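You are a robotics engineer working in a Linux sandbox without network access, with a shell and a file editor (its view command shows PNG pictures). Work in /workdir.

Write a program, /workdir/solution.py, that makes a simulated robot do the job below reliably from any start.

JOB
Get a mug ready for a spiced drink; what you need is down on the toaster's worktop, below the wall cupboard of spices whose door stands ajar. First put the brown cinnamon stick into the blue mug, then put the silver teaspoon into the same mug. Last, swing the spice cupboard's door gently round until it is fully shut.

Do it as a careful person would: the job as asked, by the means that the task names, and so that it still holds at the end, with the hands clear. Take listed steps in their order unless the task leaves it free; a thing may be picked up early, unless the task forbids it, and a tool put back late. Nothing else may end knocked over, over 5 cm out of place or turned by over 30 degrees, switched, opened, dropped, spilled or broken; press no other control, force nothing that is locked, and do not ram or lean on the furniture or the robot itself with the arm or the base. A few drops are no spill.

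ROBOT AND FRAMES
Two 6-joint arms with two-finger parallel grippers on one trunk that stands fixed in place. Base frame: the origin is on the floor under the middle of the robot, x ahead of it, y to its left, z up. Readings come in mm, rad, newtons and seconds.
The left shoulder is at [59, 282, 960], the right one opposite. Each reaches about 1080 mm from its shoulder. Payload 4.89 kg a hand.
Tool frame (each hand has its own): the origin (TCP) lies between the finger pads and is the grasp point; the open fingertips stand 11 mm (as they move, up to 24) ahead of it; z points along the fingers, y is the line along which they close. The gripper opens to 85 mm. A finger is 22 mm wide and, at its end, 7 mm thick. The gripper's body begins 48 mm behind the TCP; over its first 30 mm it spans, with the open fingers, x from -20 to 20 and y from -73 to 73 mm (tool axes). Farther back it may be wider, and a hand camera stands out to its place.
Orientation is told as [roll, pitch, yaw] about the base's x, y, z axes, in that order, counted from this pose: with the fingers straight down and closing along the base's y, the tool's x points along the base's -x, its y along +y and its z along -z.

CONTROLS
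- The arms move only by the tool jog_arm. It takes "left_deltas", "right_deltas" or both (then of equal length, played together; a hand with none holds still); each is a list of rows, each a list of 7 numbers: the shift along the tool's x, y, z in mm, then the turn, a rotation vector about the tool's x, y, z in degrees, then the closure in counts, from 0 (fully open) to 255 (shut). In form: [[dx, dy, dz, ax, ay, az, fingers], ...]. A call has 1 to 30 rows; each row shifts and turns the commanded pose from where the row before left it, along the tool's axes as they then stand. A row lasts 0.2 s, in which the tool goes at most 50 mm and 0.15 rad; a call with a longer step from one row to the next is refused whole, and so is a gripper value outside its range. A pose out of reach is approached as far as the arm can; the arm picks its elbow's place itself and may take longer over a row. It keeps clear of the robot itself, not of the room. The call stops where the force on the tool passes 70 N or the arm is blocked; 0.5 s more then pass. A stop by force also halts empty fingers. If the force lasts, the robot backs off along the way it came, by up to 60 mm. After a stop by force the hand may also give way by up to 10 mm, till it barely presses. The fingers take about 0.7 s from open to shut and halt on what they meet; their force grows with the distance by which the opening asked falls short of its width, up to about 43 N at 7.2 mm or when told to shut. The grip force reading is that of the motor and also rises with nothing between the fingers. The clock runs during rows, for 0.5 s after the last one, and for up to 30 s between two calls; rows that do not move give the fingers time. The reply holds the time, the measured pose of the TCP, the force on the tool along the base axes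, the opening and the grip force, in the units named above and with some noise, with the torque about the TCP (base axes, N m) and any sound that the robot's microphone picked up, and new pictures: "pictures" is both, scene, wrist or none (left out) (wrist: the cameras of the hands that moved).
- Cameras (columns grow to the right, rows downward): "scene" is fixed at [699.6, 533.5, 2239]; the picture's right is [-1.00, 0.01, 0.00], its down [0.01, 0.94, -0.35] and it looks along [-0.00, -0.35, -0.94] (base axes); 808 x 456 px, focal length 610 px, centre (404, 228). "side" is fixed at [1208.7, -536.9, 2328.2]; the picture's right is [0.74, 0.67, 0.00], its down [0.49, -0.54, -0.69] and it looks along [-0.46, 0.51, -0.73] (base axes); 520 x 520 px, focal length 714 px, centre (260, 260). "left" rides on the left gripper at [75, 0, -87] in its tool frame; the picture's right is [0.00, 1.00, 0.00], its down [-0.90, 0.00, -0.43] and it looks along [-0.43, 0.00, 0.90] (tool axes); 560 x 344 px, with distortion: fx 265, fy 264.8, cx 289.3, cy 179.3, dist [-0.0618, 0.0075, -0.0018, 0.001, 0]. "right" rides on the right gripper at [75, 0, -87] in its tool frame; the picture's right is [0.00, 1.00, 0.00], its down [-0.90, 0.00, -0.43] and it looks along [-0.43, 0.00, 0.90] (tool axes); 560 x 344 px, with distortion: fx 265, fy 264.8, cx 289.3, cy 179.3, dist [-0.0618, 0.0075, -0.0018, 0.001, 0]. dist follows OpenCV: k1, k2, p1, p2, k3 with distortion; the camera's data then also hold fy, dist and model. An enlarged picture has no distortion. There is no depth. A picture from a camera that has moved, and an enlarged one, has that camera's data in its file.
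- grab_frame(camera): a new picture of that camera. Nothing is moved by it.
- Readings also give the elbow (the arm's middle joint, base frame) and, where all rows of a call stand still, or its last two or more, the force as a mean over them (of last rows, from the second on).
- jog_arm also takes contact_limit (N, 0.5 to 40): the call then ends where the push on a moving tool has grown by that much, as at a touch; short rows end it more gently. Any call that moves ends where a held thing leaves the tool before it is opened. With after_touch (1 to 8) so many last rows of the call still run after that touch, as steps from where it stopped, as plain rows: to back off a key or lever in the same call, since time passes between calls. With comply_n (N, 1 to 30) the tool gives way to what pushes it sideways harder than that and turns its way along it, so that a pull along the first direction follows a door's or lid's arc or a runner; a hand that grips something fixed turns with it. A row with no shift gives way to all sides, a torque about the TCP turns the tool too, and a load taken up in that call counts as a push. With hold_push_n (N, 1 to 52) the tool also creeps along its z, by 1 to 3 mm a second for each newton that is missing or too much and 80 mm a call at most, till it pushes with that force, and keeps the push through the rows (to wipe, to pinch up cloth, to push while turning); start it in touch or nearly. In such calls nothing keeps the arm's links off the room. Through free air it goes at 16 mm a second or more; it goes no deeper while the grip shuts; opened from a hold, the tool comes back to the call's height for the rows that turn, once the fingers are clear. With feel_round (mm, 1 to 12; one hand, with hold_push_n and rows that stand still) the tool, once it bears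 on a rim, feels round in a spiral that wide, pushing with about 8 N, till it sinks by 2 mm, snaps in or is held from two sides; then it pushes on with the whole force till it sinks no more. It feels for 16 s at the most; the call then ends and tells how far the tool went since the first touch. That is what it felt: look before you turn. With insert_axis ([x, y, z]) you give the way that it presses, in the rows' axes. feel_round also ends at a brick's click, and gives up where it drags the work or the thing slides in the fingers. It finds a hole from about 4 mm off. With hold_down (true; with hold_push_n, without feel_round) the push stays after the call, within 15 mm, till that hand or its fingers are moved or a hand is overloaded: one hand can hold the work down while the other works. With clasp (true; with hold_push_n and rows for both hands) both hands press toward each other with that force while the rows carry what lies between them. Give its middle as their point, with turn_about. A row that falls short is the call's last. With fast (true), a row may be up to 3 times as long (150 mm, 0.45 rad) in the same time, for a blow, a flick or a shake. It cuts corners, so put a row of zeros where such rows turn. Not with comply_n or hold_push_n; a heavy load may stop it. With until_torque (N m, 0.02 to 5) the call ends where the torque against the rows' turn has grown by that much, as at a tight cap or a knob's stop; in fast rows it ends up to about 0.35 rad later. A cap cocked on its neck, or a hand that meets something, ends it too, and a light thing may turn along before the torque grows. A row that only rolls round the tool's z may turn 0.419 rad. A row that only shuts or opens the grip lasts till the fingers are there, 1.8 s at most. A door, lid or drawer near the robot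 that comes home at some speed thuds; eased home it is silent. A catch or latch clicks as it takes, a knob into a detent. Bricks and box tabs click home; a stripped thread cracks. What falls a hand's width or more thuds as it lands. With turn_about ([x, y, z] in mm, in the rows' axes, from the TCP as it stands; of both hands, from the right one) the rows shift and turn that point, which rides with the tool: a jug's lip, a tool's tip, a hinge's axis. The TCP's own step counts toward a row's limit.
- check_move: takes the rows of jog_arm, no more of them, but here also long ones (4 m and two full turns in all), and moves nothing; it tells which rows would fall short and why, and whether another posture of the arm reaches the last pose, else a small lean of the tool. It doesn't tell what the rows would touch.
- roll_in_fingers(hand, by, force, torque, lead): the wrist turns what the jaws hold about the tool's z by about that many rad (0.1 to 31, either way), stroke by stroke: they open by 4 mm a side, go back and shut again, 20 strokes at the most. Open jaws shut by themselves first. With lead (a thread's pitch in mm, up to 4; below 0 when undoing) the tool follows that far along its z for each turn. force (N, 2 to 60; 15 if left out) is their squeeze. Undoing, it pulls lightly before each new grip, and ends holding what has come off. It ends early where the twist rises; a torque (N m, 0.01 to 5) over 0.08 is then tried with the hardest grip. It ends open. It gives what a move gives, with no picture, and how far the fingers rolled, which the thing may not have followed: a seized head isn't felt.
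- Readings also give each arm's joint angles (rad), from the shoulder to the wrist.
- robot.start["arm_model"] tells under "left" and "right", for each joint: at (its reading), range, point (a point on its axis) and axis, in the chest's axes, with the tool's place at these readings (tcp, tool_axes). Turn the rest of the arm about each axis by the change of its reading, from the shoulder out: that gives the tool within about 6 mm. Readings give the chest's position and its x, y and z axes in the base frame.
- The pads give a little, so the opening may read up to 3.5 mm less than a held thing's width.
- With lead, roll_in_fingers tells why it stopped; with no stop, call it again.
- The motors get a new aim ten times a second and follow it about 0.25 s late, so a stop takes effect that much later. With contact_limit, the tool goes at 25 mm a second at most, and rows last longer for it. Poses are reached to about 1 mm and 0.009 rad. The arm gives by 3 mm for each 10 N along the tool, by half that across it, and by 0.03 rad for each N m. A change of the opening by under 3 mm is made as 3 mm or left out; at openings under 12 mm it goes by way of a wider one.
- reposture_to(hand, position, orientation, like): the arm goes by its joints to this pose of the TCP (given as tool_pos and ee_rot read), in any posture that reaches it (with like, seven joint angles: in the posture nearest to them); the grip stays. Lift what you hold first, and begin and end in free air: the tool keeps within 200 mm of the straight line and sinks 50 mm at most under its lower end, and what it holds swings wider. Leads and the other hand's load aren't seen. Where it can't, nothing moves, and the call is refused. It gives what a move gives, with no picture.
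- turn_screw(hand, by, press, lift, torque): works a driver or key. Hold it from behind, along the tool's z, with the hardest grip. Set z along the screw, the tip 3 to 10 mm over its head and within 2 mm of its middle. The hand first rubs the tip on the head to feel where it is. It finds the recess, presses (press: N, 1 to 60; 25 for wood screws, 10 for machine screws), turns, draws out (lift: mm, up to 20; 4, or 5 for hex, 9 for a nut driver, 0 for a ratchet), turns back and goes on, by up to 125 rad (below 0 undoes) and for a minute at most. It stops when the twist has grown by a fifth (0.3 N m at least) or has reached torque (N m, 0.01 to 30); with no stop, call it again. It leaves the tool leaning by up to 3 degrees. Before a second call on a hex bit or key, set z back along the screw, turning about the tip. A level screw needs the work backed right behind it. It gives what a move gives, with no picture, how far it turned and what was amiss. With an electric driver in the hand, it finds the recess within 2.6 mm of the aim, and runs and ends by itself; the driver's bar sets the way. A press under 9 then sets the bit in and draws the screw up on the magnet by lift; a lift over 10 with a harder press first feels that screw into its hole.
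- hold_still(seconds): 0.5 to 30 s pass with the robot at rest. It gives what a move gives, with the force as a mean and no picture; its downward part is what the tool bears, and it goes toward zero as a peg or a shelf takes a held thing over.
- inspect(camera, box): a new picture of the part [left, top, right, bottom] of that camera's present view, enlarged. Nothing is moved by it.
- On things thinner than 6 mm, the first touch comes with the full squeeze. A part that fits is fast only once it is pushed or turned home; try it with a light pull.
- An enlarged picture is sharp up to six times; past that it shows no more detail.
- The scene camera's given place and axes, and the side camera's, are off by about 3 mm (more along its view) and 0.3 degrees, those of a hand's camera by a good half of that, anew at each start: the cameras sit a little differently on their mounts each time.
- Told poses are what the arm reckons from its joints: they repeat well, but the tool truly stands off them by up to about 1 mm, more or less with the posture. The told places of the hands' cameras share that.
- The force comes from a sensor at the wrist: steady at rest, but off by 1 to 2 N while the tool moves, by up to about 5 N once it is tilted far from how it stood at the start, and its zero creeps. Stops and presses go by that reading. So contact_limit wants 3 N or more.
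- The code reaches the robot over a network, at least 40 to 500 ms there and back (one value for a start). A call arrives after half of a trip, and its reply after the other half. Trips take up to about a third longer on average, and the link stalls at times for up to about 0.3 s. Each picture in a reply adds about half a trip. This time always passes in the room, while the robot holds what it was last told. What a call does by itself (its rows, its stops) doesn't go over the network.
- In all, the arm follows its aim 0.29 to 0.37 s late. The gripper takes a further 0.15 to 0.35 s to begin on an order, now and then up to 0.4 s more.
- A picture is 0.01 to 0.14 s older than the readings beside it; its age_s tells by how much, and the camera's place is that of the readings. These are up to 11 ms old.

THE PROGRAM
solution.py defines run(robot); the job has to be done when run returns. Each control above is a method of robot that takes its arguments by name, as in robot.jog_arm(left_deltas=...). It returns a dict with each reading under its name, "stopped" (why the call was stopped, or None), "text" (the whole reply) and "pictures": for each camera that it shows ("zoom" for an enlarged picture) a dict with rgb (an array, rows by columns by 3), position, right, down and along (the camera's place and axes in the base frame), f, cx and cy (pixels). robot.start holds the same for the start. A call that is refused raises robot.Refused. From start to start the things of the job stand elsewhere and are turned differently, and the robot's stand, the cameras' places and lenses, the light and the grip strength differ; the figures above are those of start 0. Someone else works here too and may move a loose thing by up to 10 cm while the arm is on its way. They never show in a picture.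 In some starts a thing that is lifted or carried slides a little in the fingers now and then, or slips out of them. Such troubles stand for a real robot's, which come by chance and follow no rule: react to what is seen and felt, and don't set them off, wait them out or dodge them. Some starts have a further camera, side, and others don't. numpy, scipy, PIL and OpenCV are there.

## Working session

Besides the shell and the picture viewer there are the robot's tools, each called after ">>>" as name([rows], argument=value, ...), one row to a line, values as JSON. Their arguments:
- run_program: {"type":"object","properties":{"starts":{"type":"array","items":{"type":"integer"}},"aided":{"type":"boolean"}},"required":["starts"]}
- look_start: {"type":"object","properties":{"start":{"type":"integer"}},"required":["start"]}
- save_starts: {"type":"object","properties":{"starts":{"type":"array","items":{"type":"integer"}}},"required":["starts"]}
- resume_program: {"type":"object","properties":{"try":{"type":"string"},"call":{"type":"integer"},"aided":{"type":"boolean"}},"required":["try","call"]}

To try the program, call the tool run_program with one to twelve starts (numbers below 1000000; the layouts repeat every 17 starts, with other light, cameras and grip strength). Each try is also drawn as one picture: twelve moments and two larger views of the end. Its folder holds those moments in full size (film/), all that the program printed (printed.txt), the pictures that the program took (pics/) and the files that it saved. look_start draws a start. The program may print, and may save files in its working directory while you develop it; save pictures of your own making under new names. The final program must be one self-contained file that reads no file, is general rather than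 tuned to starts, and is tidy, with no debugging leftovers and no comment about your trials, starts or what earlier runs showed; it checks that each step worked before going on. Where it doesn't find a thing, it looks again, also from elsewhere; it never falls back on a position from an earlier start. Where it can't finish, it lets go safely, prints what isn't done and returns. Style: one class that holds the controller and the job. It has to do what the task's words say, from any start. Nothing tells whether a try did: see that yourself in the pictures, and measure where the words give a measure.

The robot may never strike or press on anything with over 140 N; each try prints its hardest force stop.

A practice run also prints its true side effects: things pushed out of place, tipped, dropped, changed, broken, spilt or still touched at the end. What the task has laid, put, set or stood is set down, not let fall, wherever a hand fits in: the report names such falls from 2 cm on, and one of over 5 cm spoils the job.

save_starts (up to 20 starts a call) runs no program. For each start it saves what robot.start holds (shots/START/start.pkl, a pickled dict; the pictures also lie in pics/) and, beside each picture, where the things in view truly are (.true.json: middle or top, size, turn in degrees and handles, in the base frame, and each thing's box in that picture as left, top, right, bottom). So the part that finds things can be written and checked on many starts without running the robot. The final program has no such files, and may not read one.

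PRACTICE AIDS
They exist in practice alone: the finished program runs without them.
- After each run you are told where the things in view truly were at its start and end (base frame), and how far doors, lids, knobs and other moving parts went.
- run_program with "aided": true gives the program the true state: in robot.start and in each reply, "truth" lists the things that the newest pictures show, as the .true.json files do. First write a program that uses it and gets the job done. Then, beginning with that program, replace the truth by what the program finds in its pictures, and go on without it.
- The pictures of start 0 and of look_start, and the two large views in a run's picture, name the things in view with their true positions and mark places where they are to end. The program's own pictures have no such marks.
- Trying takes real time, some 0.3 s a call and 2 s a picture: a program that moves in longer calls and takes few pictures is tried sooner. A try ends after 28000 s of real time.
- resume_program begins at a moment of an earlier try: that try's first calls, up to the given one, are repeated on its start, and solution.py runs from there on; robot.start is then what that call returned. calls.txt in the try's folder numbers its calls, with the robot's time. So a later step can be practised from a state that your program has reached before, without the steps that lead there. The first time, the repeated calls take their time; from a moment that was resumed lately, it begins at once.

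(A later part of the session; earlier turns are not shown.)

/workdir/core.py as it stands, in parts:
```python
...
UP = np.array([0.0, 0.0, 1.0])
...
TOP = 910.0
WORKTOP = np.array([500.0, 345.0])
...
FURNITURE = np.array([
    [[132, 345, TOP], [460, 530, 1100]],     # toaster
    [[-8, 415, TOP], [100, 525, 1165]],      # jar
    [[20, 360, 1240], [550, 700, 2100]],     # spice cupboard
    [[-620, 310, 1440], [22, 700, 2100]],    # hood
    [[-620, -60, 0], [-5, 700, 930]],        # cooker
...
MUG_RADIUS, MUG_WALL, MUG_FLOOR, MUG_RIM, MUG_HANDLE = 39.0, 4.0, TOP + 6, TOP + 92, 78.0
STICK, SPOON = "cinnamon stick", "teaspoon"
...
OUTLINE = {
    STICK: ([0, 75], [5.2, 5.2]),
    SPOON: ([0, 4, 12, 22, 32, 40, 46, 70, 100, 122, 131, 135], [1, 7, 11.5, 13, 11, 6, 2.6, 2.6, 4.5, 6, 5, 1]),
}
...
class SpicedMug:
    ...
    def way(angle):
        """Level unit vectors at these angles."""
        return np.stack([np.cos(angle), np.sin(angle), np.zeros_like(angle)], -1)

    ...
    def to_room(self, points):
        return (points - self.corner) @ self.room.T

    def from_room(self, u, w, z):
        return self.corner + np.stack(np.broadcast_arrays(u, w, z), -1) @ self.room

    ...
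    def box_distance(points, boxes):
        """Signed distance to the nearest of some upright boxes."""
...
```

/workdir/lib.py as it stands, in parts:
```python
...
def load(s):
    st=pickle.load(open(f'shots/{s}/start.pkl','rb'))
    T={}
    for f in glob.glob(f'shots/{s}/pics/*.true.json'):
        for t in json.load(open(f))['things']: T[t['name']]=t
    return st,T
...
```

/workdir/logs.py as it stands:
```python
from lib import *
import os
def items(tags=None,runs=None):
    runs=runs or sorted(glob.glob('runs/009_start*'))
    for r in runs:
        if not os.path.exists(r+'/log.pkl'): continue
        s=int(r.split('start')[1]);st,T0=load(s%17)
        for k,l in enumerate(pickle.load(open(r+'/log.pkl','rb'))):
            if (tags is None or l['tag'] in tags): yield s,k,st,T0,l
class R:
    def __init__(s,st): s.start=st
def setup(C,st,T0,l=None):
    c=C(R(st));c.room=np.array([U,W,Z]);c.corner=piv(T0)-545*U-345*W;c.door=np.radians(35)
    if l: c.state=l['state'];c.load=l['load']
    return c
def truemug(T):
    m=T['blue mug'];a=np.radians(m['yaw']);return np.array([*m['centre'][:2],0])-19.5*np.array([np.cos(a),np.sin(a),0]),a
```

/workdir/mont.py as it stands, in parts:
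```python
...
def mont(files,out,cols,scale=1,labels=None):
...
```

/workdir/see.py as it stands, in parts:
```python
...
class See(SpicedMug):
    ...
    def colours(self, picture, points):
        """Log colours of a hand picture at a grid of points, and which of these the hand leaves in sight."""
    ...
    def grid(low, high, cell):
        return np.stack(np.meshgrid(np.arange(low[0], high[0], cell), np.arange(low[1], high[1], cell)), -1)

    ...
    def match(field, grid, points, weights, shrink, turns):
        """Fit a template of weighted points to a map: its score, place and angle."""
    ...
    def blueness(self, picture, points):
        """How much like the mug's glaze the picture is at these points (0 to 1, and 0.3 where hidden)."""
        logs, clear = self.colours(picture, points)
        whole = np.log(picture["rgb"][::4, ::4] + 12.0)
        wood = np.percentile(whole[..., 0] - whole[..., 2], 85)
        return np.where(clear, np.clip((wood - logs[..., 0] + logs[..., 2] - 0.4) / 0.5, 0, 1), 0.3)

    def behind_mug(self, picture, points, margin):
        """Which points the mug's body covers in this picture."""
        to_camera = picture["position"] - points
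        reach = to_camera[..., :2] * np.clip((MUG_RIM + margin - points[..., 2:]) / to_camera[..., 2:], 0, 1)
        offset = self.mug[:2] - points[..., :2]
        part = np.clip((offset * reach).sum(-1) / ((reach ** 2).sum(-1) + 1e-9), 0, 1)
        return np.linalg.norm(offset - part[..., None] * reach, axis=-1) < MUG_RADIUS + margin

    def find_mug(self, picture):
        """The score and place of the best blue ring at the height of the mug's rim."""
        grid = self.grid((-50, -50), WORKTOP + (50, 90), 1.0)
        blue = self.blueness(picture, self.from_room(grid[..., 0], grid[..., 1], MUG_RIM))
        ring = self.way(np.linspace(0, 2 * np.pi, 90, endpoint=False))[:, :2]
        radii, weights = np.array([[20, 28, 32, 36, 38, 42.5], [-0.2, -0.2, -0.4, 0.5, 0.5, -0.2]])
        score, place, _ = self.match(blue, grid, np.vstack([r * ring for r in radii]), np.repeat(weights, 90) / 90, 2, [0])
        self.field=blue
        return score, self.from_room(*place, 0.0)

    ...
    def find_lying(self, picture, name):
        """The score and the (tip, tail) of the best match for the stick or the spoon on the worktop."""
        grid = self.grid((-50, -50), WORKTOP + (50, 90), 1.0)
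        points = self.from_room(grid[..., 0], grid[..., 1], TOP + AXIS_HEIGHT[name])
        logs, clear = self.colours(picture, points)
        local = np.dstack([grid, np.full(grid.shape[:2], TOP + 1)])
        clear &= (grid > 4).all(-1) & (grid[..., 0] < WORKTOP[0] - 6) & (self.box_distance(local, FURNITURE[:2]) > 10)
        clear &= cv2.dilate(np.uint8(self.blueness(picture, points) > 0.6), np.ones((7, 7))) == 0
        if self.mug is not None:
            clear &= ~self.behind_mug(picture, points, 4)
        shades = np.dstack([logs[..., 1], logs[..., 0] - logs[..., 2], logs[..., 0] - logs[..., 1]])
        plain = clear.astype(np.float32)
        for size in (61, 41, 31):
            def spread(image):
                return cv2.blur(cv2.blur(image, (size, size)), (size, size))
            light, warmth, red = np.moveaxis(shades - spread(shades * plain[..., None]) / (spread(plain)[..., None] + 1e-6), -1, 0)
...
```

View /workdir/v/a.png

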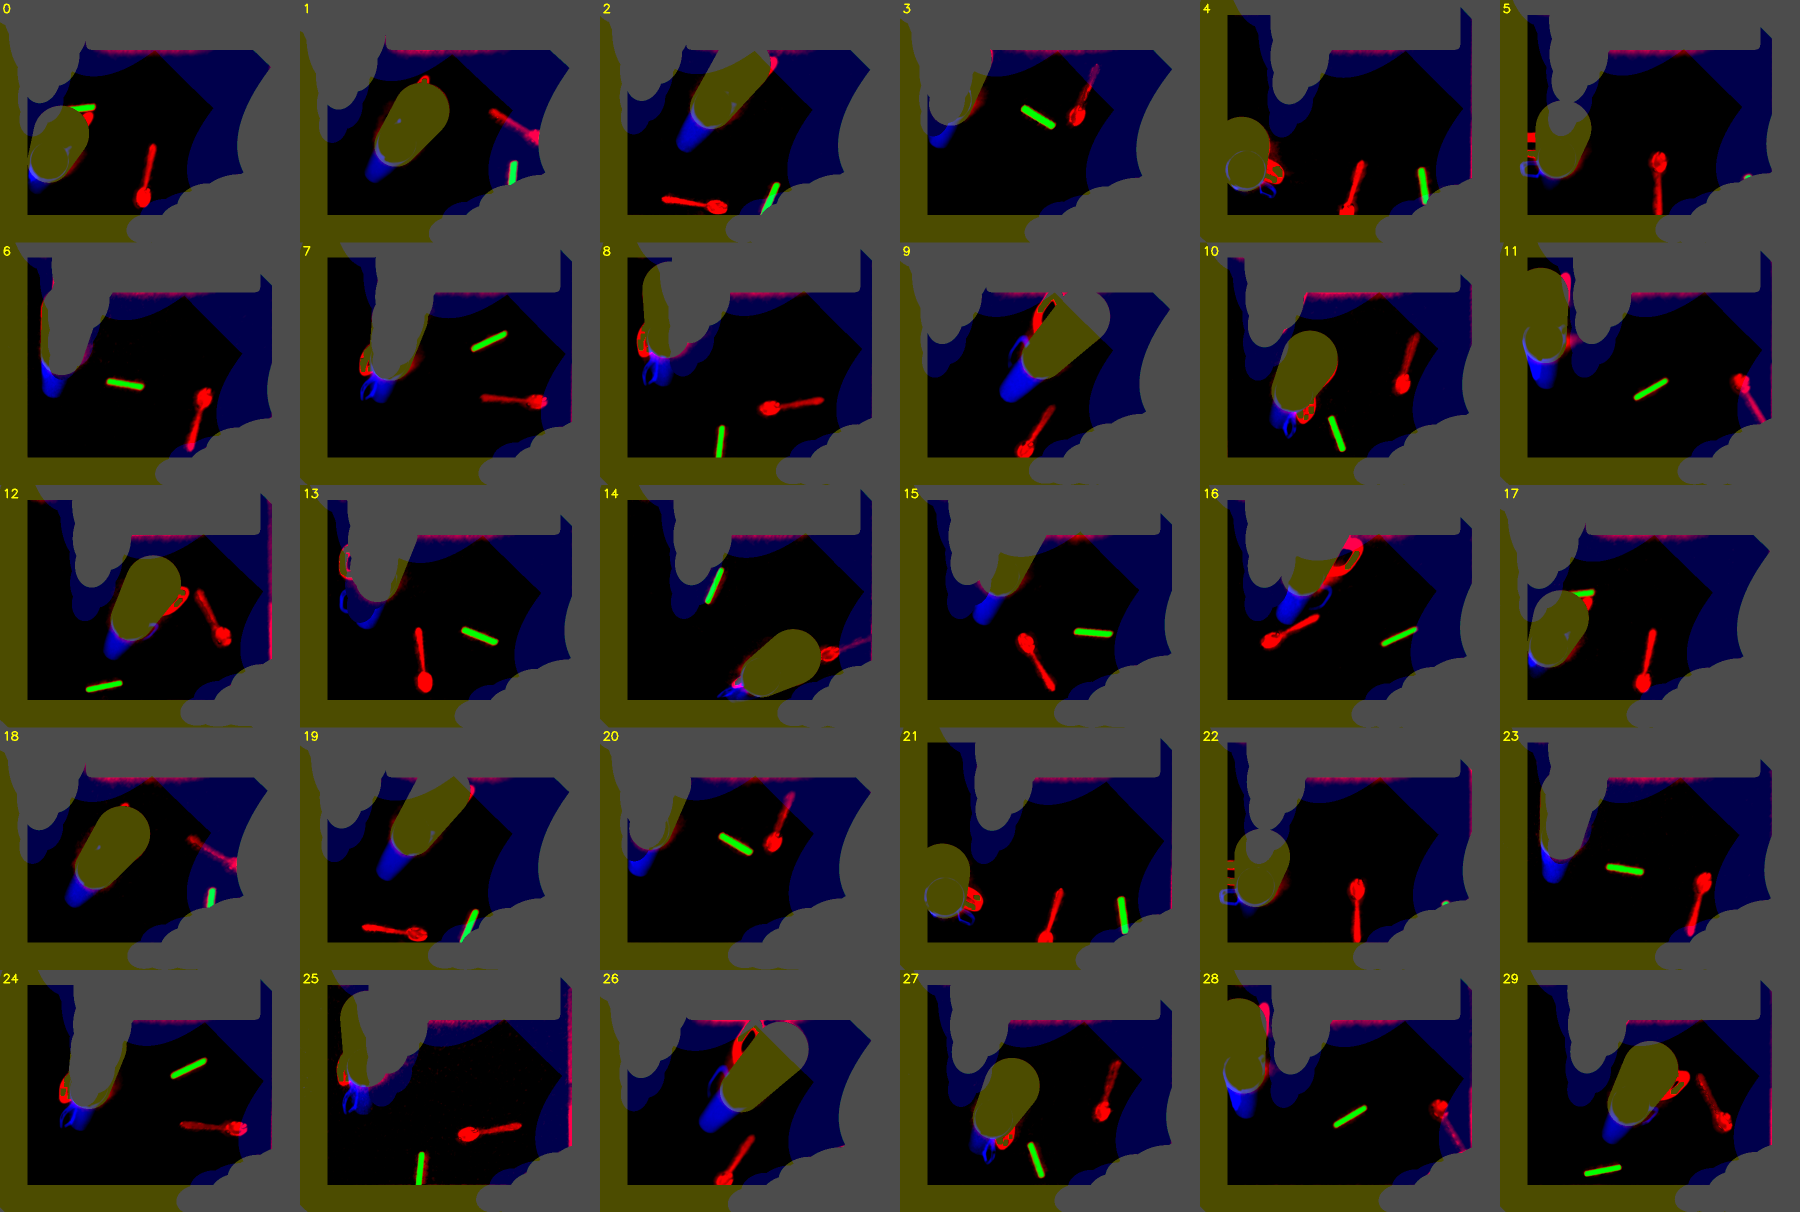

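```bash
cd /workdir && cat > show6.py <<'E'
from logs import *
from see import *
ims=[]
def one(c,p,T):
    m,a=truemug(T);g=c.grid((-90,-90),(90,90),1.0)
    pts=m+np.dstack([g,np.full(g.shape[:2],MUG_RIM)])
    logs,clear=c.colours(p,pts);whole=np.log(p['rgb']+12.);wood=np.percentile(whole[...,0]-whole[...,2],85)
    d=wood-logs[...,0]+logs[...,2]
    h=cv2.applyColorMap(np.uint8(np.clip(d,0,1)*255),cv2.COLORMAP_TURBO);h[~clear]//=2
    ims.append(np.vstack([np.uint8(np.exp(logs)-12)[...,::-1],h]))
for s in (0,1,2,3,4,5,7,10,12,15):
    st,T=load(s);c=setup(See,st,T);one(c,st['pictures']['left'],T)
for tag in ('survey','over','check'):
  seen=set()
  for s,k,st,T0,l in items([tag]):
    if s in seen and not(tag=='over' and s<3): continue
    seen.add(s);c=setup(See,st,T0,l);one(c,l['pic'],l['T'])
mont(ims,'v/a.png',10)
E
python3 show6.py
```

```text
(no output)
```

View /workdir/v/a.png

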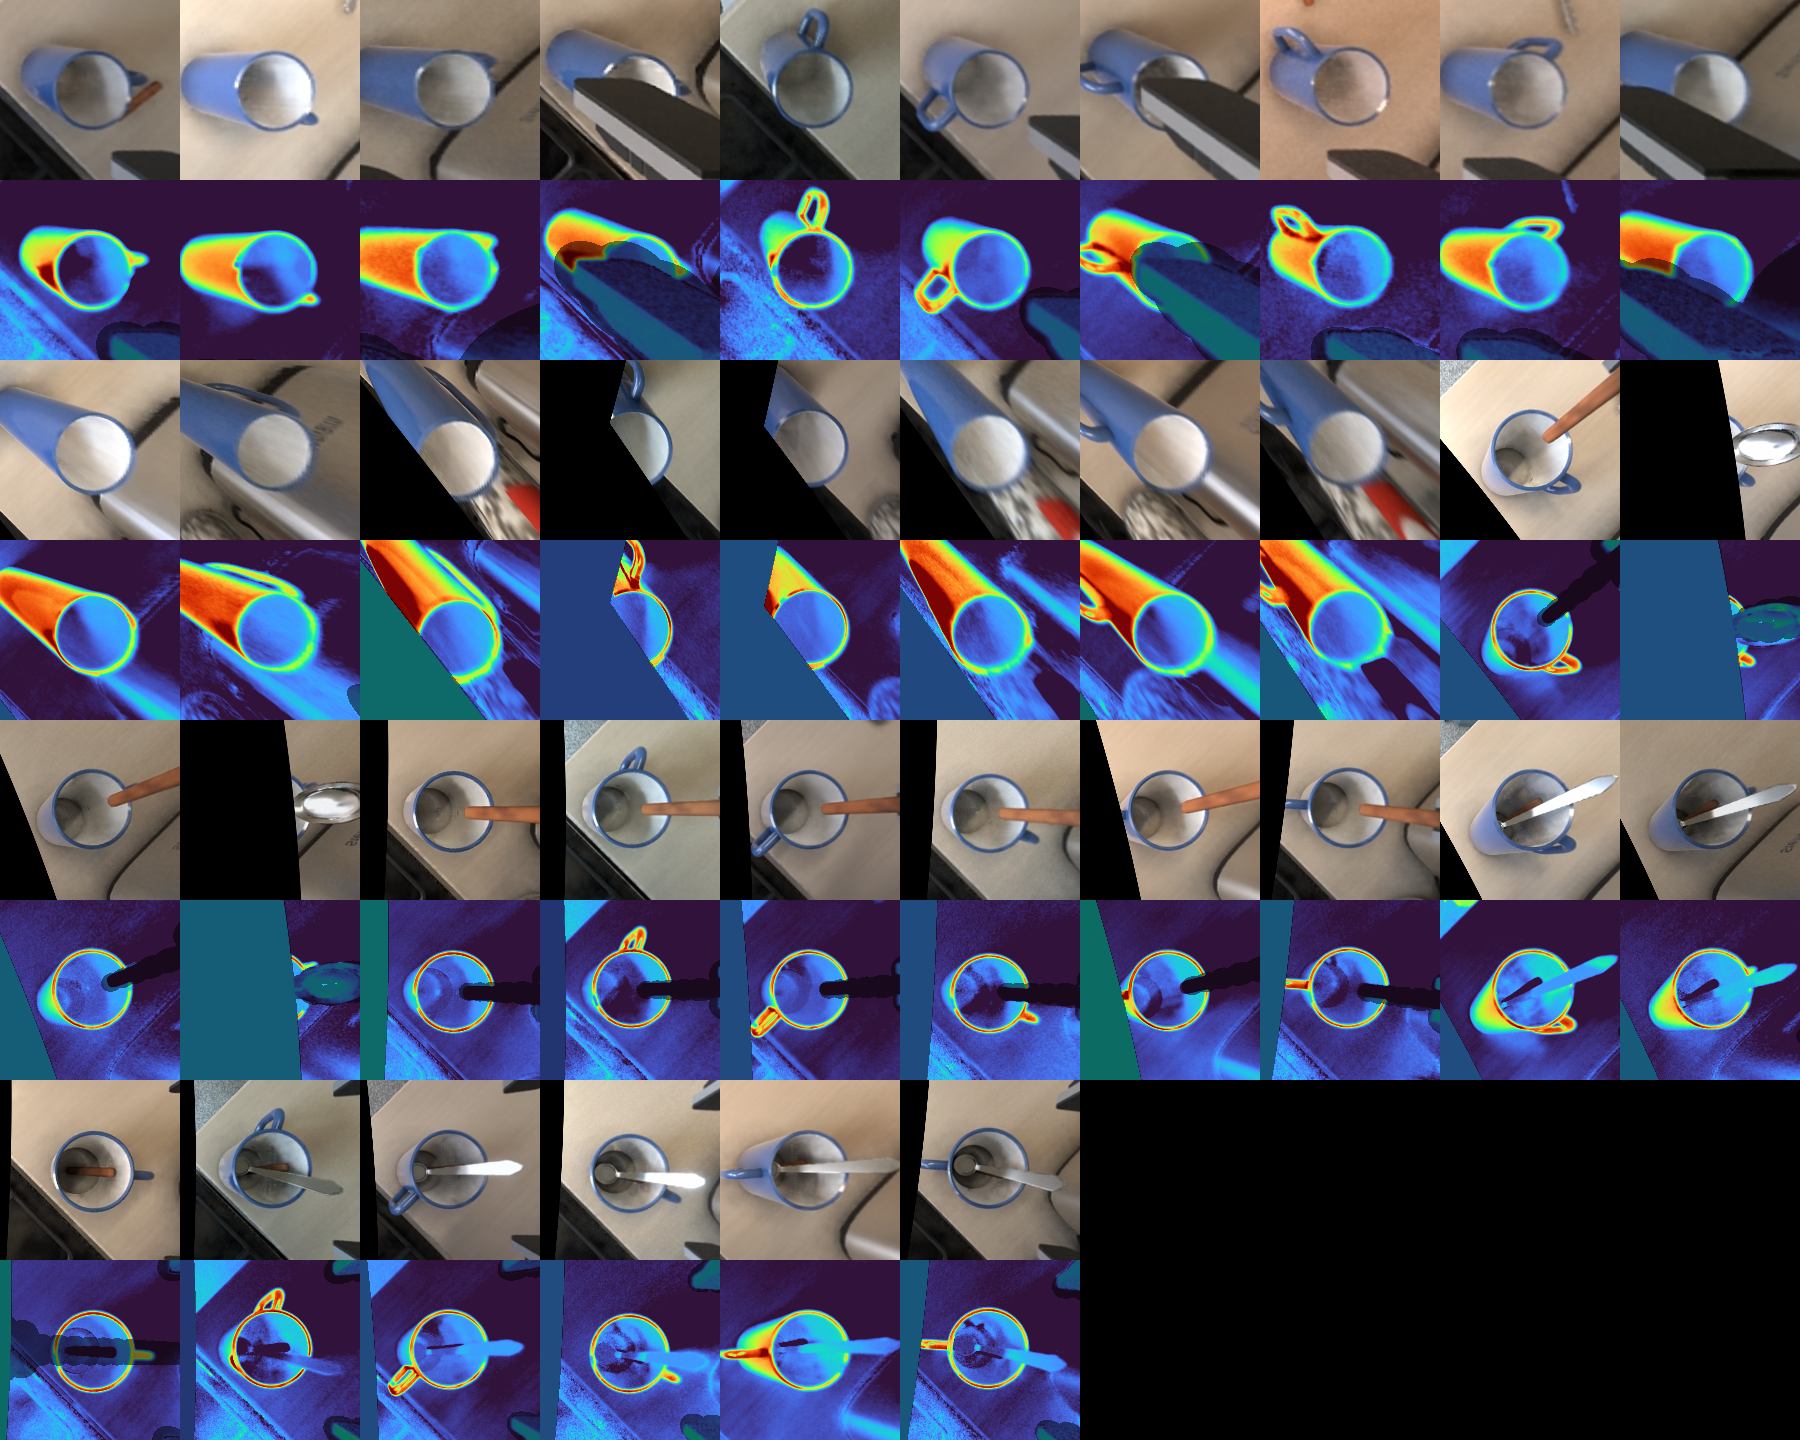

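```bash
cd /workdir && python3 - <<'E'
s=open('see.py').read()
s=s.replace("- 0.4) / 0.5, 0, 1), 0.3)","- 0.24) / 0.32, 0, 1), 0.3)")
a=s.index('    def behind_mug');b=s.index('    def find_mug')
s=s[:a]+'''    def over_mug(self, picture, points, margin):
        """Which points fall on the mug's body in this picture."""
        rays = points - picture["position"]
        low, high = (picture["position"][:2] + rays[..., :2] * (z - picture["position"][2]) / np.minimum(rays[..., 2:], -1)
                     for z in (TOP, MUG_RIM + margin))
        part = np.clip(((self.mug[:2] - low) * (high - low)).sum(-1) / (((high - low) ** 2).sum(-1) + 1e-9), 0, 1)
        return np.linalg.norm(low + part[..., None] * (high - low) - self.mug[:2], axis=-1) < MUG_RADIUS + margin

'''+s[b:]
s=s.replace("behind_mug","over_mug")
s=s.replace("[[20, 28, 32, 36, 38, 42.5], [-0.2, -0.2, -0.4, 0.5, 0.5, -0.2]]","[[15, 27, 31, 36.5, 38, 43.5], [-0.1, -0.2, -0.3, 0.5, 0.5, -0.3]]")
s=s.replace("self.blueness(picture, points) > 0.6","self.blueness(picture, points) > 0.95")
open('see.py','w').write(s)
E
python3 t5.py s 0 37 | cut -c1-42 | paste - - ; python3 t5.py survey,hover,over,check
```

```text
0          mug 0.62 e  1.2 h 0.16 e   1 | 	1          mug 0.38 e  0.9 h 0.22 e   0 | 
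2          mug 0.40 e  1.8 h 0.07 e   0 | 	3          mug 0.23 e  8.4 h 0.05 e  -4 | 
4          mug 0.70 e  2.6 h 0.46 e  -2 | 	5          mug 0.53 e  2.8 h 0.70 e  -1 | 
6          mug 0.18 e  4.1 h 0.00 e -27 | 	7          mug 0.32 e  5.4 h 0.46 e  -1 | 
8          mug 0.34 e  4.4 h 0.47 e   1 | 	9          mug 0.35 e  4.7 h 0.60 e  -2 | 
10         mug 0.52 e  4.3 h 0.36 e  -1 | 	11         mug 0.45 e  3.1 h 0.21 e  -1 | 
12         mug 0.44 e  4.9 h 0.39 e   2 | 	13         mug 0.26 e 60.2 h 0.51 e  -2 | 
14         mug 0.49 e  3.6 h 0.30 e  -1 | 	15         mug 0.33 e  1.5 h 0.00 e-113 | 
16         mug 0.39 e  5.6 h 0.28 e   6 | 	17         mug 0.49 e  0.9 h 0.16 e   1 | 
18         mug 0.42 e  4.1 h 0.13 e   0 | 	19         mug 0.40 e  2.8 h 0.08 e   0 | 
20         mug 0.20 e  3.5 h 0.00 e   1 | 	21         mug 0.67 e  0.3 h 0.48 e  -2 | 
22         mug 0.65 e  1.2 h 0.70 e  -1 | 	23         mug 0.21 e 16.4 h 0.00 e -27 | 
24         mug 0.30 e  5.2 h 0.38 e  -1 | 	25         mug 0.36 e  3.3 h 0.33 e   1 | 
26         mug 0.33 e  3.3 h 0.61 e  -2 | 	27         mug 0.53 e  2.4 h 0.33 e  -1 | 
28         mug 0.51 e  1.9 h 0.02 e  -1 | 	29         mug 0.51 e  2.9 h 0.45 e   2 | 
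30         mug 0.32 e 60.1 h 0.51 e   3 | 	31         mug 0.46 e  3.2 h 0.31 e  -1 | 
32         mug 0.35 e  3.9 h 0.00 e-118 | 	33         mug 0.37 e  2.4 h 0.43 e   1 | 
34         mug 0.60 e  3.0 h 0.13 e   1 | 	35         mug 0.39 e  1.5 h 0.19 e   0 | 
36         mug 0.47 e  3.0 h 0.10 e   0 | 	
1 survey   mug 0.42 e  5.1 h 0.00 e -30 | cinn 0.87 al  0.8 ac -3.3 a -1.5 | teas 0.51 al -5.6 ac -5.9 a  3.9 1.3
1 hover    mug 0.15 e 72.6 h 0.23 e  10 | cinn 0.98 al -2.1 ac  0.3 a  0.2 | teas 0.65 al -2.1 ac  0.5 a  0.8 1.2
1 over     mug 0.59 e  0.8 h 0.57 e   0 | cinn 0.20                  far UP | teas 0.18                  far 1.1
1 survey   mug 0.42 e  5.2 h 0.00 e -30 | cinn 0.20                  far UP | teas 0.55 al -5.9 ac -6.1 a  3.0 1.2
1 hover    mug 0.09 e215.3 h 0.00 e -30 | cinn 0.20                  far UP | teas 0.66 al -1.6 ac  0.4 a -0.1 1.2
1 over     mug 0.12 e 74.2 h 0.25 e   0 | cinn 0.20                  far UP | teas 0.37                  far UP 1.2
1 check    mug 0.50 e  0.4 h 0.45 e   0 | cinn 0.20                  far UP | teas 0.47                  far UP 1.2
2 survey   mug 0.52 e  3.3 h 0.35 e   0 | cinn 0.92 al  4.1 ac -3.2 a -0.6 | teas 0.28                  far 1.4
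2 hover    mug 0.19 e 82.3 h 0.19 e   0 | cinn 0.87 al -1.9 ac -0.9 a  0.6 | teas 0.43                  far 1.4
2 over     mug 0.75 e  1.3 h 0.00 e   0 | cinn 0.20                  far UP | teas 0.17                  far 1.2
2 survey   mug 0.53 e  2.9 h 0.39 e   0 | cinn 0.20                  far UP | teas 0.21 al-16.8 ac-28.0 a-27.2 1.3
2 hover    mug 0.11 e131.7 h 0.00 e  25 | cinn 0.20                  far UP | teas 0.73 al  0.1 ac -1.5 a  0.8 1.1
2 over     mug 0.13 e 76.3 h 0.04 e   0 | cinn 0.20                  far UP | teas 0.17                  far UP 1.1
2 check    mug 0.67 e  1.5 h 0.08 e   0 | cinn 0.20                  far UP | teas 0.46                  far UP 1.2
3 survey   mug 0.43 e 10.1 h 0.31 e   1 | cinn 0.81 al  1.2 ac -7.4 a -0.5 | teas 0.68 al  8.7 ac -1.3 a  1.1 1.2
3 hover    mug 0.19 e 80.9 h 0.23 e  -4 | cinn 0.98 al -0.7 ac -2.3 a -0.3 | teas 0.44 al  3.5 ac  2.4 a172.1 1.2
3 over     mug 0.65 e  2.7 h 0.00 e  -4 | cinn 0.20                  far UP | teas 0.57 al  3.7 ac  3.1 a -0.3 1.2
3 survey   mug 0.43 e 10.1 h 0.26 e   1 | cinn 0.20                  far UP | teas 0.67 al  8.7 ac -1.1 a  1.2 1.6
3 hover    mug 0.07 e303.8 h 0.00 e  -4 | cinn 0.20                  far UP | teas 0.49 al  0.5 ac  0.3 a179.7 1.4
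3 survey   mug 0.43 e 10.2 h 0.24 e   1 | cinn 0.20                  far UP | teas 0.66 al  8.9 ac -2.2 a  1.0 1.3
3 hover    mug 0.07 e245.5 h 0.00 e  -4 | cinn 0.20                  far UP | teas 0.49 al  2.1 ac  0.6 a178.3 1.1
3 survey   mug 0.42 e 10.9 h 0.23 e   1 | cinn 0.20                  far UP | teas 0.66 al  7.2 ac -0.8 a -0.3 1.2
3 hover    mug 0.07 e304.0 h 0.00 e  -4 | cinn 0.20                  far UP | teas 0.48 al  0.2 ac  1.4 a177.8 1.1
3 over     mug 0.15 e102.7 h 0.56 e  11 | cinn 0.22                  far UP | teas 0.56 al  8.4 ac -4.7 a  4.0 1.3
3 check    mug 0.52 e  4.4 h 0.00 e  -4 | cinn 0.20                  far UP | teas 0.40 al  3.7 ac  0.8 a -1.0 1.3
4 survey   mug 0.44 e  3.8 h 0.30 e  -2 | cinn 0.83 al  1.5 ac -4.5 a -1.5 | teas 0.45 al -1.6 ac  3.4 a174.0 1.2
4 hover    mug 0.09 e287.4 h 0.00 e  73 | cinn 0.97 al  1.3 ac -0.5 a -0.1 | teas 0.57 al -0.9 ac-11.6 a-170.8 1.2
4 over     mug 0.78 e  2.4 h 0.43 e  -2 | cinn 0.20                  far UP | teas 0.55 al  6.9 ac  1.6 a -1.8 1.2
4 survey   mug 0.44 e  3.8 h 0.31 e  -2 | cinn 0.20                  far UP | teas 0.43 al -1.6 ac  3.0 a174.6 1.2
4 hover    mug 0.13 e331.1 h 0.03 e  -2 | cinn 0.20                  far UP | teas 0.51 al -1.4 ac -6.6 a-176.3 1.1
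4 over     mug 0.16 e  3.6 h 0.00 e  88 | cinn 0.20                  far UP | teas 0.25                  far UP 1.1
4 check    mug 0.82 e  2.3 h 0.47 e  -2 | cinn 0.20                  far UP | teas 0.33                  far UP 1.2
5 survey   mug 0.59 e  3.8 h 0.00 e-116 | cinn 0.76 al -0.6 ac -0.4 a  3.1 | teas 0.50 al  1.9 ac -4.8 a  0.1 1.3
5 hover    mug 0.08 e451.3 h 0.00 e-136 | cinn 0.64 al -1.4 ac -2.1 a  0.6 | teas 0.34                  far 1.2
5 hover    mug 0.12 e347.0 h 0.00 e-136 | cinn 0.96 al -1.5 ac -2.4 a -0.1 | teas 0.38 al -9.1 ac  4.5 a179.1 1.1
5 over     mug 0.82 e  1.4 h 0.69 e  -1 | cinn 0.20                  far UP | teas 0.55 al -4.0 ac -4.7 a -0.1 1.2
5 survey   mug 0.61 e  3.7 h 0.00 e-116 | cinn 0.20                  far UP | teas 0.52 al  0.5 ac -4.5 a -0.3 1.4
5 hover    mug 0.09 e277.0 h 0.00 e-136 | cinn 0.20                  far UP | teas 0.58 al -8.9 ac  8.1 a174.5 1.2
5 over     mug 0.11 e 74.2 h 0.00 e-136 | cinn 0.20                  far UP | teas 0.40                  far UP 1.3
5 check    mug 0.83 e  1.7 h 0.68 e  -1 | cinn 0.20                  far UP | teas 0.49                  far UP 1.3
6 survey   mug 0.63 e  2.8 h 0.00 e -17 | cinn 0.94 al -2.8 ac  1.2 a  0.7 | teas 0.62 al -3.4 ac -4.6 a -2.4 1.5
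6 hover    mug 0.16 e169.2 h 0.23 e   3 | cinn 0.96 al -1.8 ac  1.7 a  0.5 | teas 0.37                  far 1.2
6 over     mug 0.83 e  3.2 h 0.21 e  -2 | cinn 0.20                  far UP | teas 0.54                  far 1.3
6 survey   mug 0.63 e  2.8 h 0.00 e -17 | cinn 0.20                  far UP | teas 0.64 al -3.9 ac -4.5 a -2.3 1.2
6 hover    mug 0.11 e421.3 h 0.00 e -27 | cinn 0.20                  far UP | teas 0.60 al -9.0 ac  6.4 a174.2 1.2
6 over     mug 0.10 e 75.4 h 0.25 e   3 | cinn 0.20                  far UP | teas 0.54                  far UP 1.2
6 check    mug 0.86 e  3.3 h 0.25 e  -2 | cinn 0.20                  far UP | teas 0.40                  far UP 1.2
7 survey   mug 0.50 e  2.4 h 0.57 e  -1 | cinn 0.96 al  1.7 ac -0.9 a  0.4 | teas 0.65 al -5.3 ac  0.6 a  1.9 1.2
7 hover    mug 0.07 e161.1 h 0.00 e-176 | cinn 0.97 al  0.3 ac -1.5 a -0.4 | teas 0.53 al -4.0 ac  0.1 a -5.9 1.2
7 over     mug 0.72 e  2.7 h 0.00 e -36 | cinn 0.21                  far UP | teas 0.67 al -3.0 ac -1.6 a -1.3 1.3
7 survey   mug 0.49 e  1.3 h 0.55 e   4 | cinn 0.20                  far UP | teas 0.64 al -5.0 ac  0.5 a  1.8 1.2
7 hover    mug 0.07 e259.5 h 0.00 e-176 | cinn 0.20                  far UP | teas 0.72 al -3.7 ac -1.0 a  0.7 1.1
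7 over     mug 0.12 e 72.5 h 0.00 e-176 | cinn 0.20                  far UP | teas 0.52                  far UP 1.2
7 check    mug 0.68 e  2.5 h 0.39 e  -1 | cinn 0.20                  far UP | teas 0.50                  far UP 1.2
8 survey   mug 0.58 e  5.8 h 0.53 e   1 | cinn 0.47 al -1.6 ac -2.5 a  1.2 | teas 0.66 al -1.3 ac -3.2 a  0.2 1.2
8 hover    mug 0.15 e319.6 h 0.00 e 176 | cinn 0.80 al -0.4 ac -2.2 a  0.2 | teas 0.18                  far 1.3
8 over     mug 0.68 e  3.8 h 0.19 e  -4 | cinn 0.20                  far UP | teas 0.65 al  0.9 ac  0.6 a -1.4 1.3
8 survey   mug 0.57 e  5.8 h 0.53 e   2 | cinn 0.20                  far UP | teas 0.68 al -2.3 ac -3.3 a  0.4 1.3
8 hover    mug 0.12 e383.6 h 0.00 e 177 | cinn 0.20                  far UP | teas 0.71 al -0.3 ac -0.4 a  0.7 1.2
8 over     mug 0.06 e 85.5 h 0.00 e 177 | cinn 0.20                  far UP | teas 0.38                  far UP 1.1
8 check    mug 0.68 e  2.8 h 0.51 e   1 | cinn 0.20                  far UP | teas 0.38                  far UP 1.2
```

```bash
cd /workdir && cat > show7.py <<'E'
from logs import *
from see import *
ims=[];lab=[]
def one(c,p,T,tag):
    tr=T[SPOON];c.mug=truemug(T)[0]
    if tr['centre'][2]>920: return
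    sc,ends=c.find_lying(p,SPOON)
    d=c.way(np.radians(tr['yaw']));n=np.cross(UP,d);g=c.grid((-90,-35),(90,35),0.6)
    pts=np.array([*tr['centre'][:2],TOP+4])+g[...,:1]*d+g[...,1:]*n
    logs,clear=c.colours(p,pts)
    if clear.mean()<.3: return
    uw=c.to_room(pts)[...,:2]+50
    f=cv2.remap(c.field.astype(np.float32),*np.float32(np.moveaxis(uw,-1,0)),cv2.INTER_LINEAR)
    f=np.uint8(np.dstack([f]*3)*255).copy()
    for e,col in zip(ends,((0,0,255),(0,255,0))):
        e=e-np.array([*tr['centre'][:2],0]);cv2.circle(f,(int((e@d+90)/.6),int((e@n+35)/.6)),4,col,2)
    ims.append(np.vstack([np.uint8(np.exp(logs)-12)[...,::-1],f]));lab.append('%s %.2f'%(tag,sc))
for s,k,st,T0,l in items(['survey','hover']):
    if l['tag']=='survey' and k: continue
    c=setup(See,st,T0,l);one(c,l['pic'],l['T'],f"{s}{l['tag'][0]}")
mont(ims,'v/a.png',6,1,lab)
E
python3 show7.py
```

```text
(no output)
```

View /workdir/v/a.png

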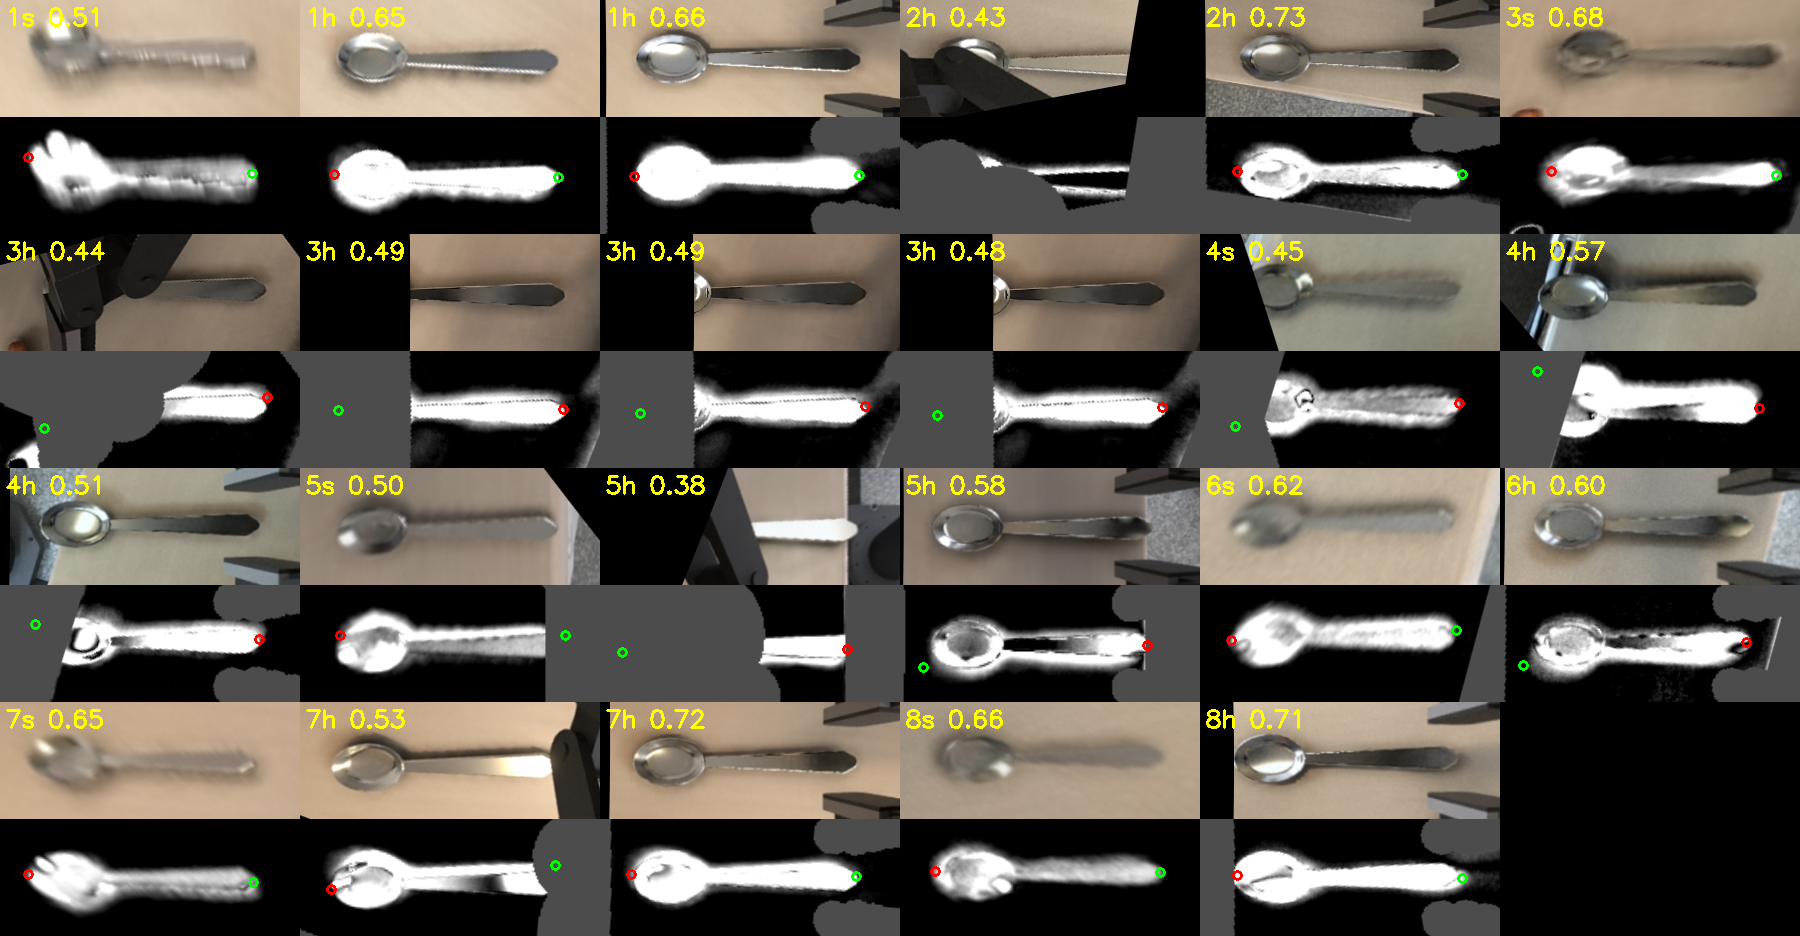

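```bash
cd /workdir && cat > spoonlab.py <<'E'
from logs import *
from see import *
import sys
data=[]
def prep(c,p,T,tag):
    tr=T.get(SPOON)
    if tr is None or tr['centre'][2]>920: return
    c.mug=truemug(T)[0]
    grid = c.grid((-50, -50), WORKTOP + (50, 90), 1.0)
    points = c.from_room(grid[..., 0], grid[..., 1], TOP + 4)
    logs, sight = c.colours(p, points)
    local = np.dstack([grid, np.full(grid.shape[:2], TOP + 1)])
    sight &= cv2.dilate(np.uint8(c.blueness(p, points) > 0.95), np.ones((7, 7))) == 0
    sight &= ~c.over_mug(p, points, 4)
    clear = sight&(grid > 4).all(-1) & (grid[..., 0] < WORKTOP[0] - 6) & (c.box_distance(local, FURNITURE[:2]) > 10)
    shades = np.dstack([logs[..., 1], logs[..., 0] - logs[..., 2], logs[..., 0] - logs[..., 1]])
    plain = clear.astype(np.float32)
    for size in (61, 41, 31):
        spread=lambda image:cv2.blur(cv2.blur(image, (size, size)), (size, size))
        D=shades - spread(shades * plain[..., None]) / (spread(plain)[..., None] + 1e-6)
        plain = clear / (1 + (D[...,0] / 0.12) ** 4 + (D[...,1] / 0.06) ** 4)
    m=c.to_room(np.array(tr['centre']))[:2];a=np.radians(tr['yaw'])-np.arctan2(c.room[0,1],c.room[0,0])
    x,y=np.int32(m+50);sl=np.s_[max(y-100,0):y+100,max(x-100,0):x+100]
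    on=np.int32(m+50+np.linspace(-60,60,13)[:,None]*[np.cos(a),np.sin(a)])
    if sight[on[:,1],on[:,0]].mean()<0.5: return
    data.append(dict(tag=tag,grid=grid[sl].astype(np.float32),logs=logs[sl].astype(np.float16),D=D[sl].astype(np.float16),sight=sight[sl],clear=clear[sl],m=m,a=a,vis=sight[on[:,1],on[:,0]].mean(),dist=np.linalg.norm(np.array(p['position'])-tr['centre'])))
for s in sorted(map(int,os.listdir('shots'))):
    st,T=load(s);T={**load(s%17)[1],**T};c=setup(See,st,T);prep(c,st['pictures']['left'],T,str(s))
for s,k,st,T0,l in items(['survey','hover','over','check']):
    c=setup(See,st,T0,l);prep(c,l['pic'],l['T'],f"{s}{l['tag'][0]}{k}")
pickle.dump(data,open('spoon.pkl','wb'));print(len(data))
E
python3 spoonlab.py; cat > spoonlab2.py <<'E'
from logs import *
from see import *
import sys
c=See
data=pickle.load(open('spoon.pkl','rb'))
L=135
def run(dark0,dark1,warm,close,grow,ring,we,show=False):
    shape = c.grid((-14, -24), (L + 14, 25), 1.5).reshape(-1, 2)
    beyond = np.hypot(np.maximum(abs(shape[:, 0] - L / 2) - L / 2, 0),np.maximum(abs(shape[:, 1]) - np.interp(shape[:, 0], *OUTLINE[SPOON]), 0))
    inner, outer = beyond <= grow, (beyond > grow+1) & (beyond < grow+8)
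    w = (inner / inner.sum() - ring * outer / outer.sum())[inner|outer];pts=(shape-(L/2,0))[inner|outer]
    R=[];ims=[]
    for d in data:
        light,warmth,red=np.moveaxis(d['D'].astype(np.float32),-1,0)
        brown = np.clip(red / 0.2 - 0.4, 0, 1)
        l=d['logs'][...,1].astype(np.float32)
        edge=abs(cv2.GaussianBlur(l,(0,0),0.7)-cv2.GaussianBlur(l,(0,0),2))
        steel=np.clip(np.sqrt((np.maximum(light,0)/.2)**2+(np.maximum(-light-dark0,0)/dark1)**2+(np.minimum(warmth,0)/warm)**2+(edge*we)**2)-.15,0,1)*(1-brown)
        steel=np.where(d['clear'],steel,0).astype(np.float32)
        if close: steel=cv2.morphologyEx(steel,cv2.MORPH_CLOSE,cv2.getStructuringElement(cv2.MORPH_ELLIPSE,(close,close)))
        f=np.where(d['clear'],steel,0.3)
        r=[c.match(f,d['grid'].astype(float),pts,w,2,d['a']+k+np.radians([-10,-5,0,5,10])) for k in (0,np.pi)]
        e=r[0][1]-d['m'];u=np.array([np.cos(d['a']),np.sin(d['a'])])
        R.append([r[0][0],r[0][0]-r[1][0],e@u,u[0]*e[1]-u[1]*e[0],np.degrees(r[0][2]-d['a']),d['vis']])
        if show:
            g=c.grid((-90,-30),(90,30),.8);q=d['m']+g[...,:1]*u+g[...,1:]*[-u[1],u[0]]-d['grid'][0,0]
            ims.append(cv2.cvtColor(np.uint8(255*cv2.remap(f.astype(np.float32),*np.float32(np.moveaxis(q,-1,0)),1)),cv2.COLOR_GRAY2BGR))
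    R=np.array(R);full=R[:,5]>.9
    print((dark0,dark1,warm,close,grow,ring,we),'score',np.percentile(R[full,0],[0,10,50]).round(2),'margin',np.sort(R[full,1])[[0,1,2,5,20]].round(2),'part',np.sort(R[~full,1])[[0,1,3,6]].round(2),'rms',np.sqrt((R[full,2:5]**2).mean(0)).round(1),flush=True)
    if show: mont(ims,'v/a.png',8,1,['%s %.2f'%(d['tag'],r[1]) for d,r in zip(data,R)])
if __name__=='__main__':
  for a in ((0,.35,.14,0,0,.8,0),(.15,.5,.12,0,0,.8,0),(.15,.5,.12,9,0,.8,0),(.15,.5,.12,9,2,.8,0),(.15,.5,.12,9,2,.8,10),(.3,.5,.12,11,2,.8,12),(.3,.5,.12,11,1,1,12),(0,.35,.14,9,3,.8,0)): run(*a)
E
time python3 spoonlab2.py
```

```text
73Traceback (most recent call last):
  File "/workdir/spoonlab2.py", line 32, in <module>
    for a in ((0,.35,.14,0,0,.8,0),(.15,.5,.12,0,0,.8,0),(.15,.5,.12,9,0,.8,0),(.15,.5,.12,9,2,.8,0),(.15,.5,.12,9,2,.8,10),(.3,.5,.12,11,2,.8,12),(.3,.5,.12,11,1,1,12),(0,.35,.14,9,3,.8,0)): run(*a)
                                                                                                                                                                                                ~~~^^^^
  File "/workdir/spoonlab2.py", line 29, in run
    print((dark0,dark1,warm,close,grow,ring,we),'score',np.percentile(R[full,0],[0,10,50]).round(2),'margin',np.sort(R[full,1])[[0,1,2,5,20]].round(2),'part',np.sort(R[~full,1])[[0,1,3,6]].round(2),'rms',np.sqrt((R[full,2:5]**2).mean(0)).round(1),flush=True)
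                                                                                                                                                              ~~~~~~~~~~~~~~~~~~~^^^^^^^^^^^
IndexError: index 6 is out of bounds for axis 0 with size 6

real	0m6.924s
user	0m6.555s
sys	0m0.156s
```

```bash
cd /workdir && sed -i 's/np.sort(R\[~full,1\])\[\[0,1,3,6\]\]/np.sort(R[~full,1])/' spoonlab2.py && time python3 spoonlab2.py
```

```text
(0, 0.35, 0.14, 0, 0, 0.8, 0) score [0.34 0.49 0.64] margin [-0.08 -0.06 -0.05  0.    0.11] part [-0.07 -0.07 -0.06  0.03  0.11  0.15] rms [4.9 3.  1.5]
(0.15, 0.5, 0.12, 0, 0, 0.8, 0) score [0.28 0.43 0.63] margin [-0.01  0.    0.01  0.09  0.16] part [-0.03  0.    0.02  0.1   0.11  0.2 ] rms [4.7 2.3 1.5]
(0.15, 0.5, 0.12, 9, 0, 0.8, 0) score [0.32 0.48 0.66] margin [0.   0.04 0.04 0.1  0.19] part [-0.05  0.    0.02  0.1   0.12  0.2 ] rms [4.7 2.2 1.4]
(0.15, 0.5, 0.12, 9, 2, 0.8, 0) score [0.27 0.42 0.6 ] margin [0.04 0.07 0.07 0.1  0.16] part [0.02 0.05 0.05 0.1  0.14 0.18] rms [4.4 2.2 1.4]
(0.15, 0.5, 0.12, 9, 2, 0.8, 10) score [0.29 0.48 0.66] margin [-0.03  0.07  0.08  0.12  0.17] part [-0.01  0.03  0.03  0.11  0.15  0.16] rms [4.9 2.1 1.5]
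(0.3, 0.5, 0.12, 11, 2, 0.8, 12) score [0.3  0.46 0.66] margin [-0.03  0.06  0.08  0.1   0.16] part [-0.01  0.02  0.02  0.11  0.14  0.16] rms [5.  2.  1.6]
(0.3, 0.5, 0.12, 11, 1, 1, 12) score [0.31 0.44 0.65] margin [-0.06  0.03  0.08  0.1   0.17] part [-0.07 -0.01 -0.    0.13  0.13  0.21] rms [5.2 2.  1.8]
(0, 0.35, 0.14, 9, 3, 0.8, 0) score [0.33 0.55 0.68] margin [0.01 0.06 0.07 0.09 0.18] part [-0.03  0.02  0.02  0.13  0.14  0.15] rms [4.4 2.4 1.4]
real	0m57.364s
user	0m51.681s
sys	0m0.667s
```

```bash
cd /workdir && python3 -c "
from spoonlab2 import *
run(.12,.45,.12,11,2,.8,0,True)
"
```

```text
(0.12, 0.45, 0.12, 11, 2, 0.8, 0) score [0.28 0.46 0.63] margin [0.04 0.07 0.08 0.11 0.17] part [0.01 0.04 0.04 0.12 0.15 0.18] rms [4.4 2.2 1.3]
```

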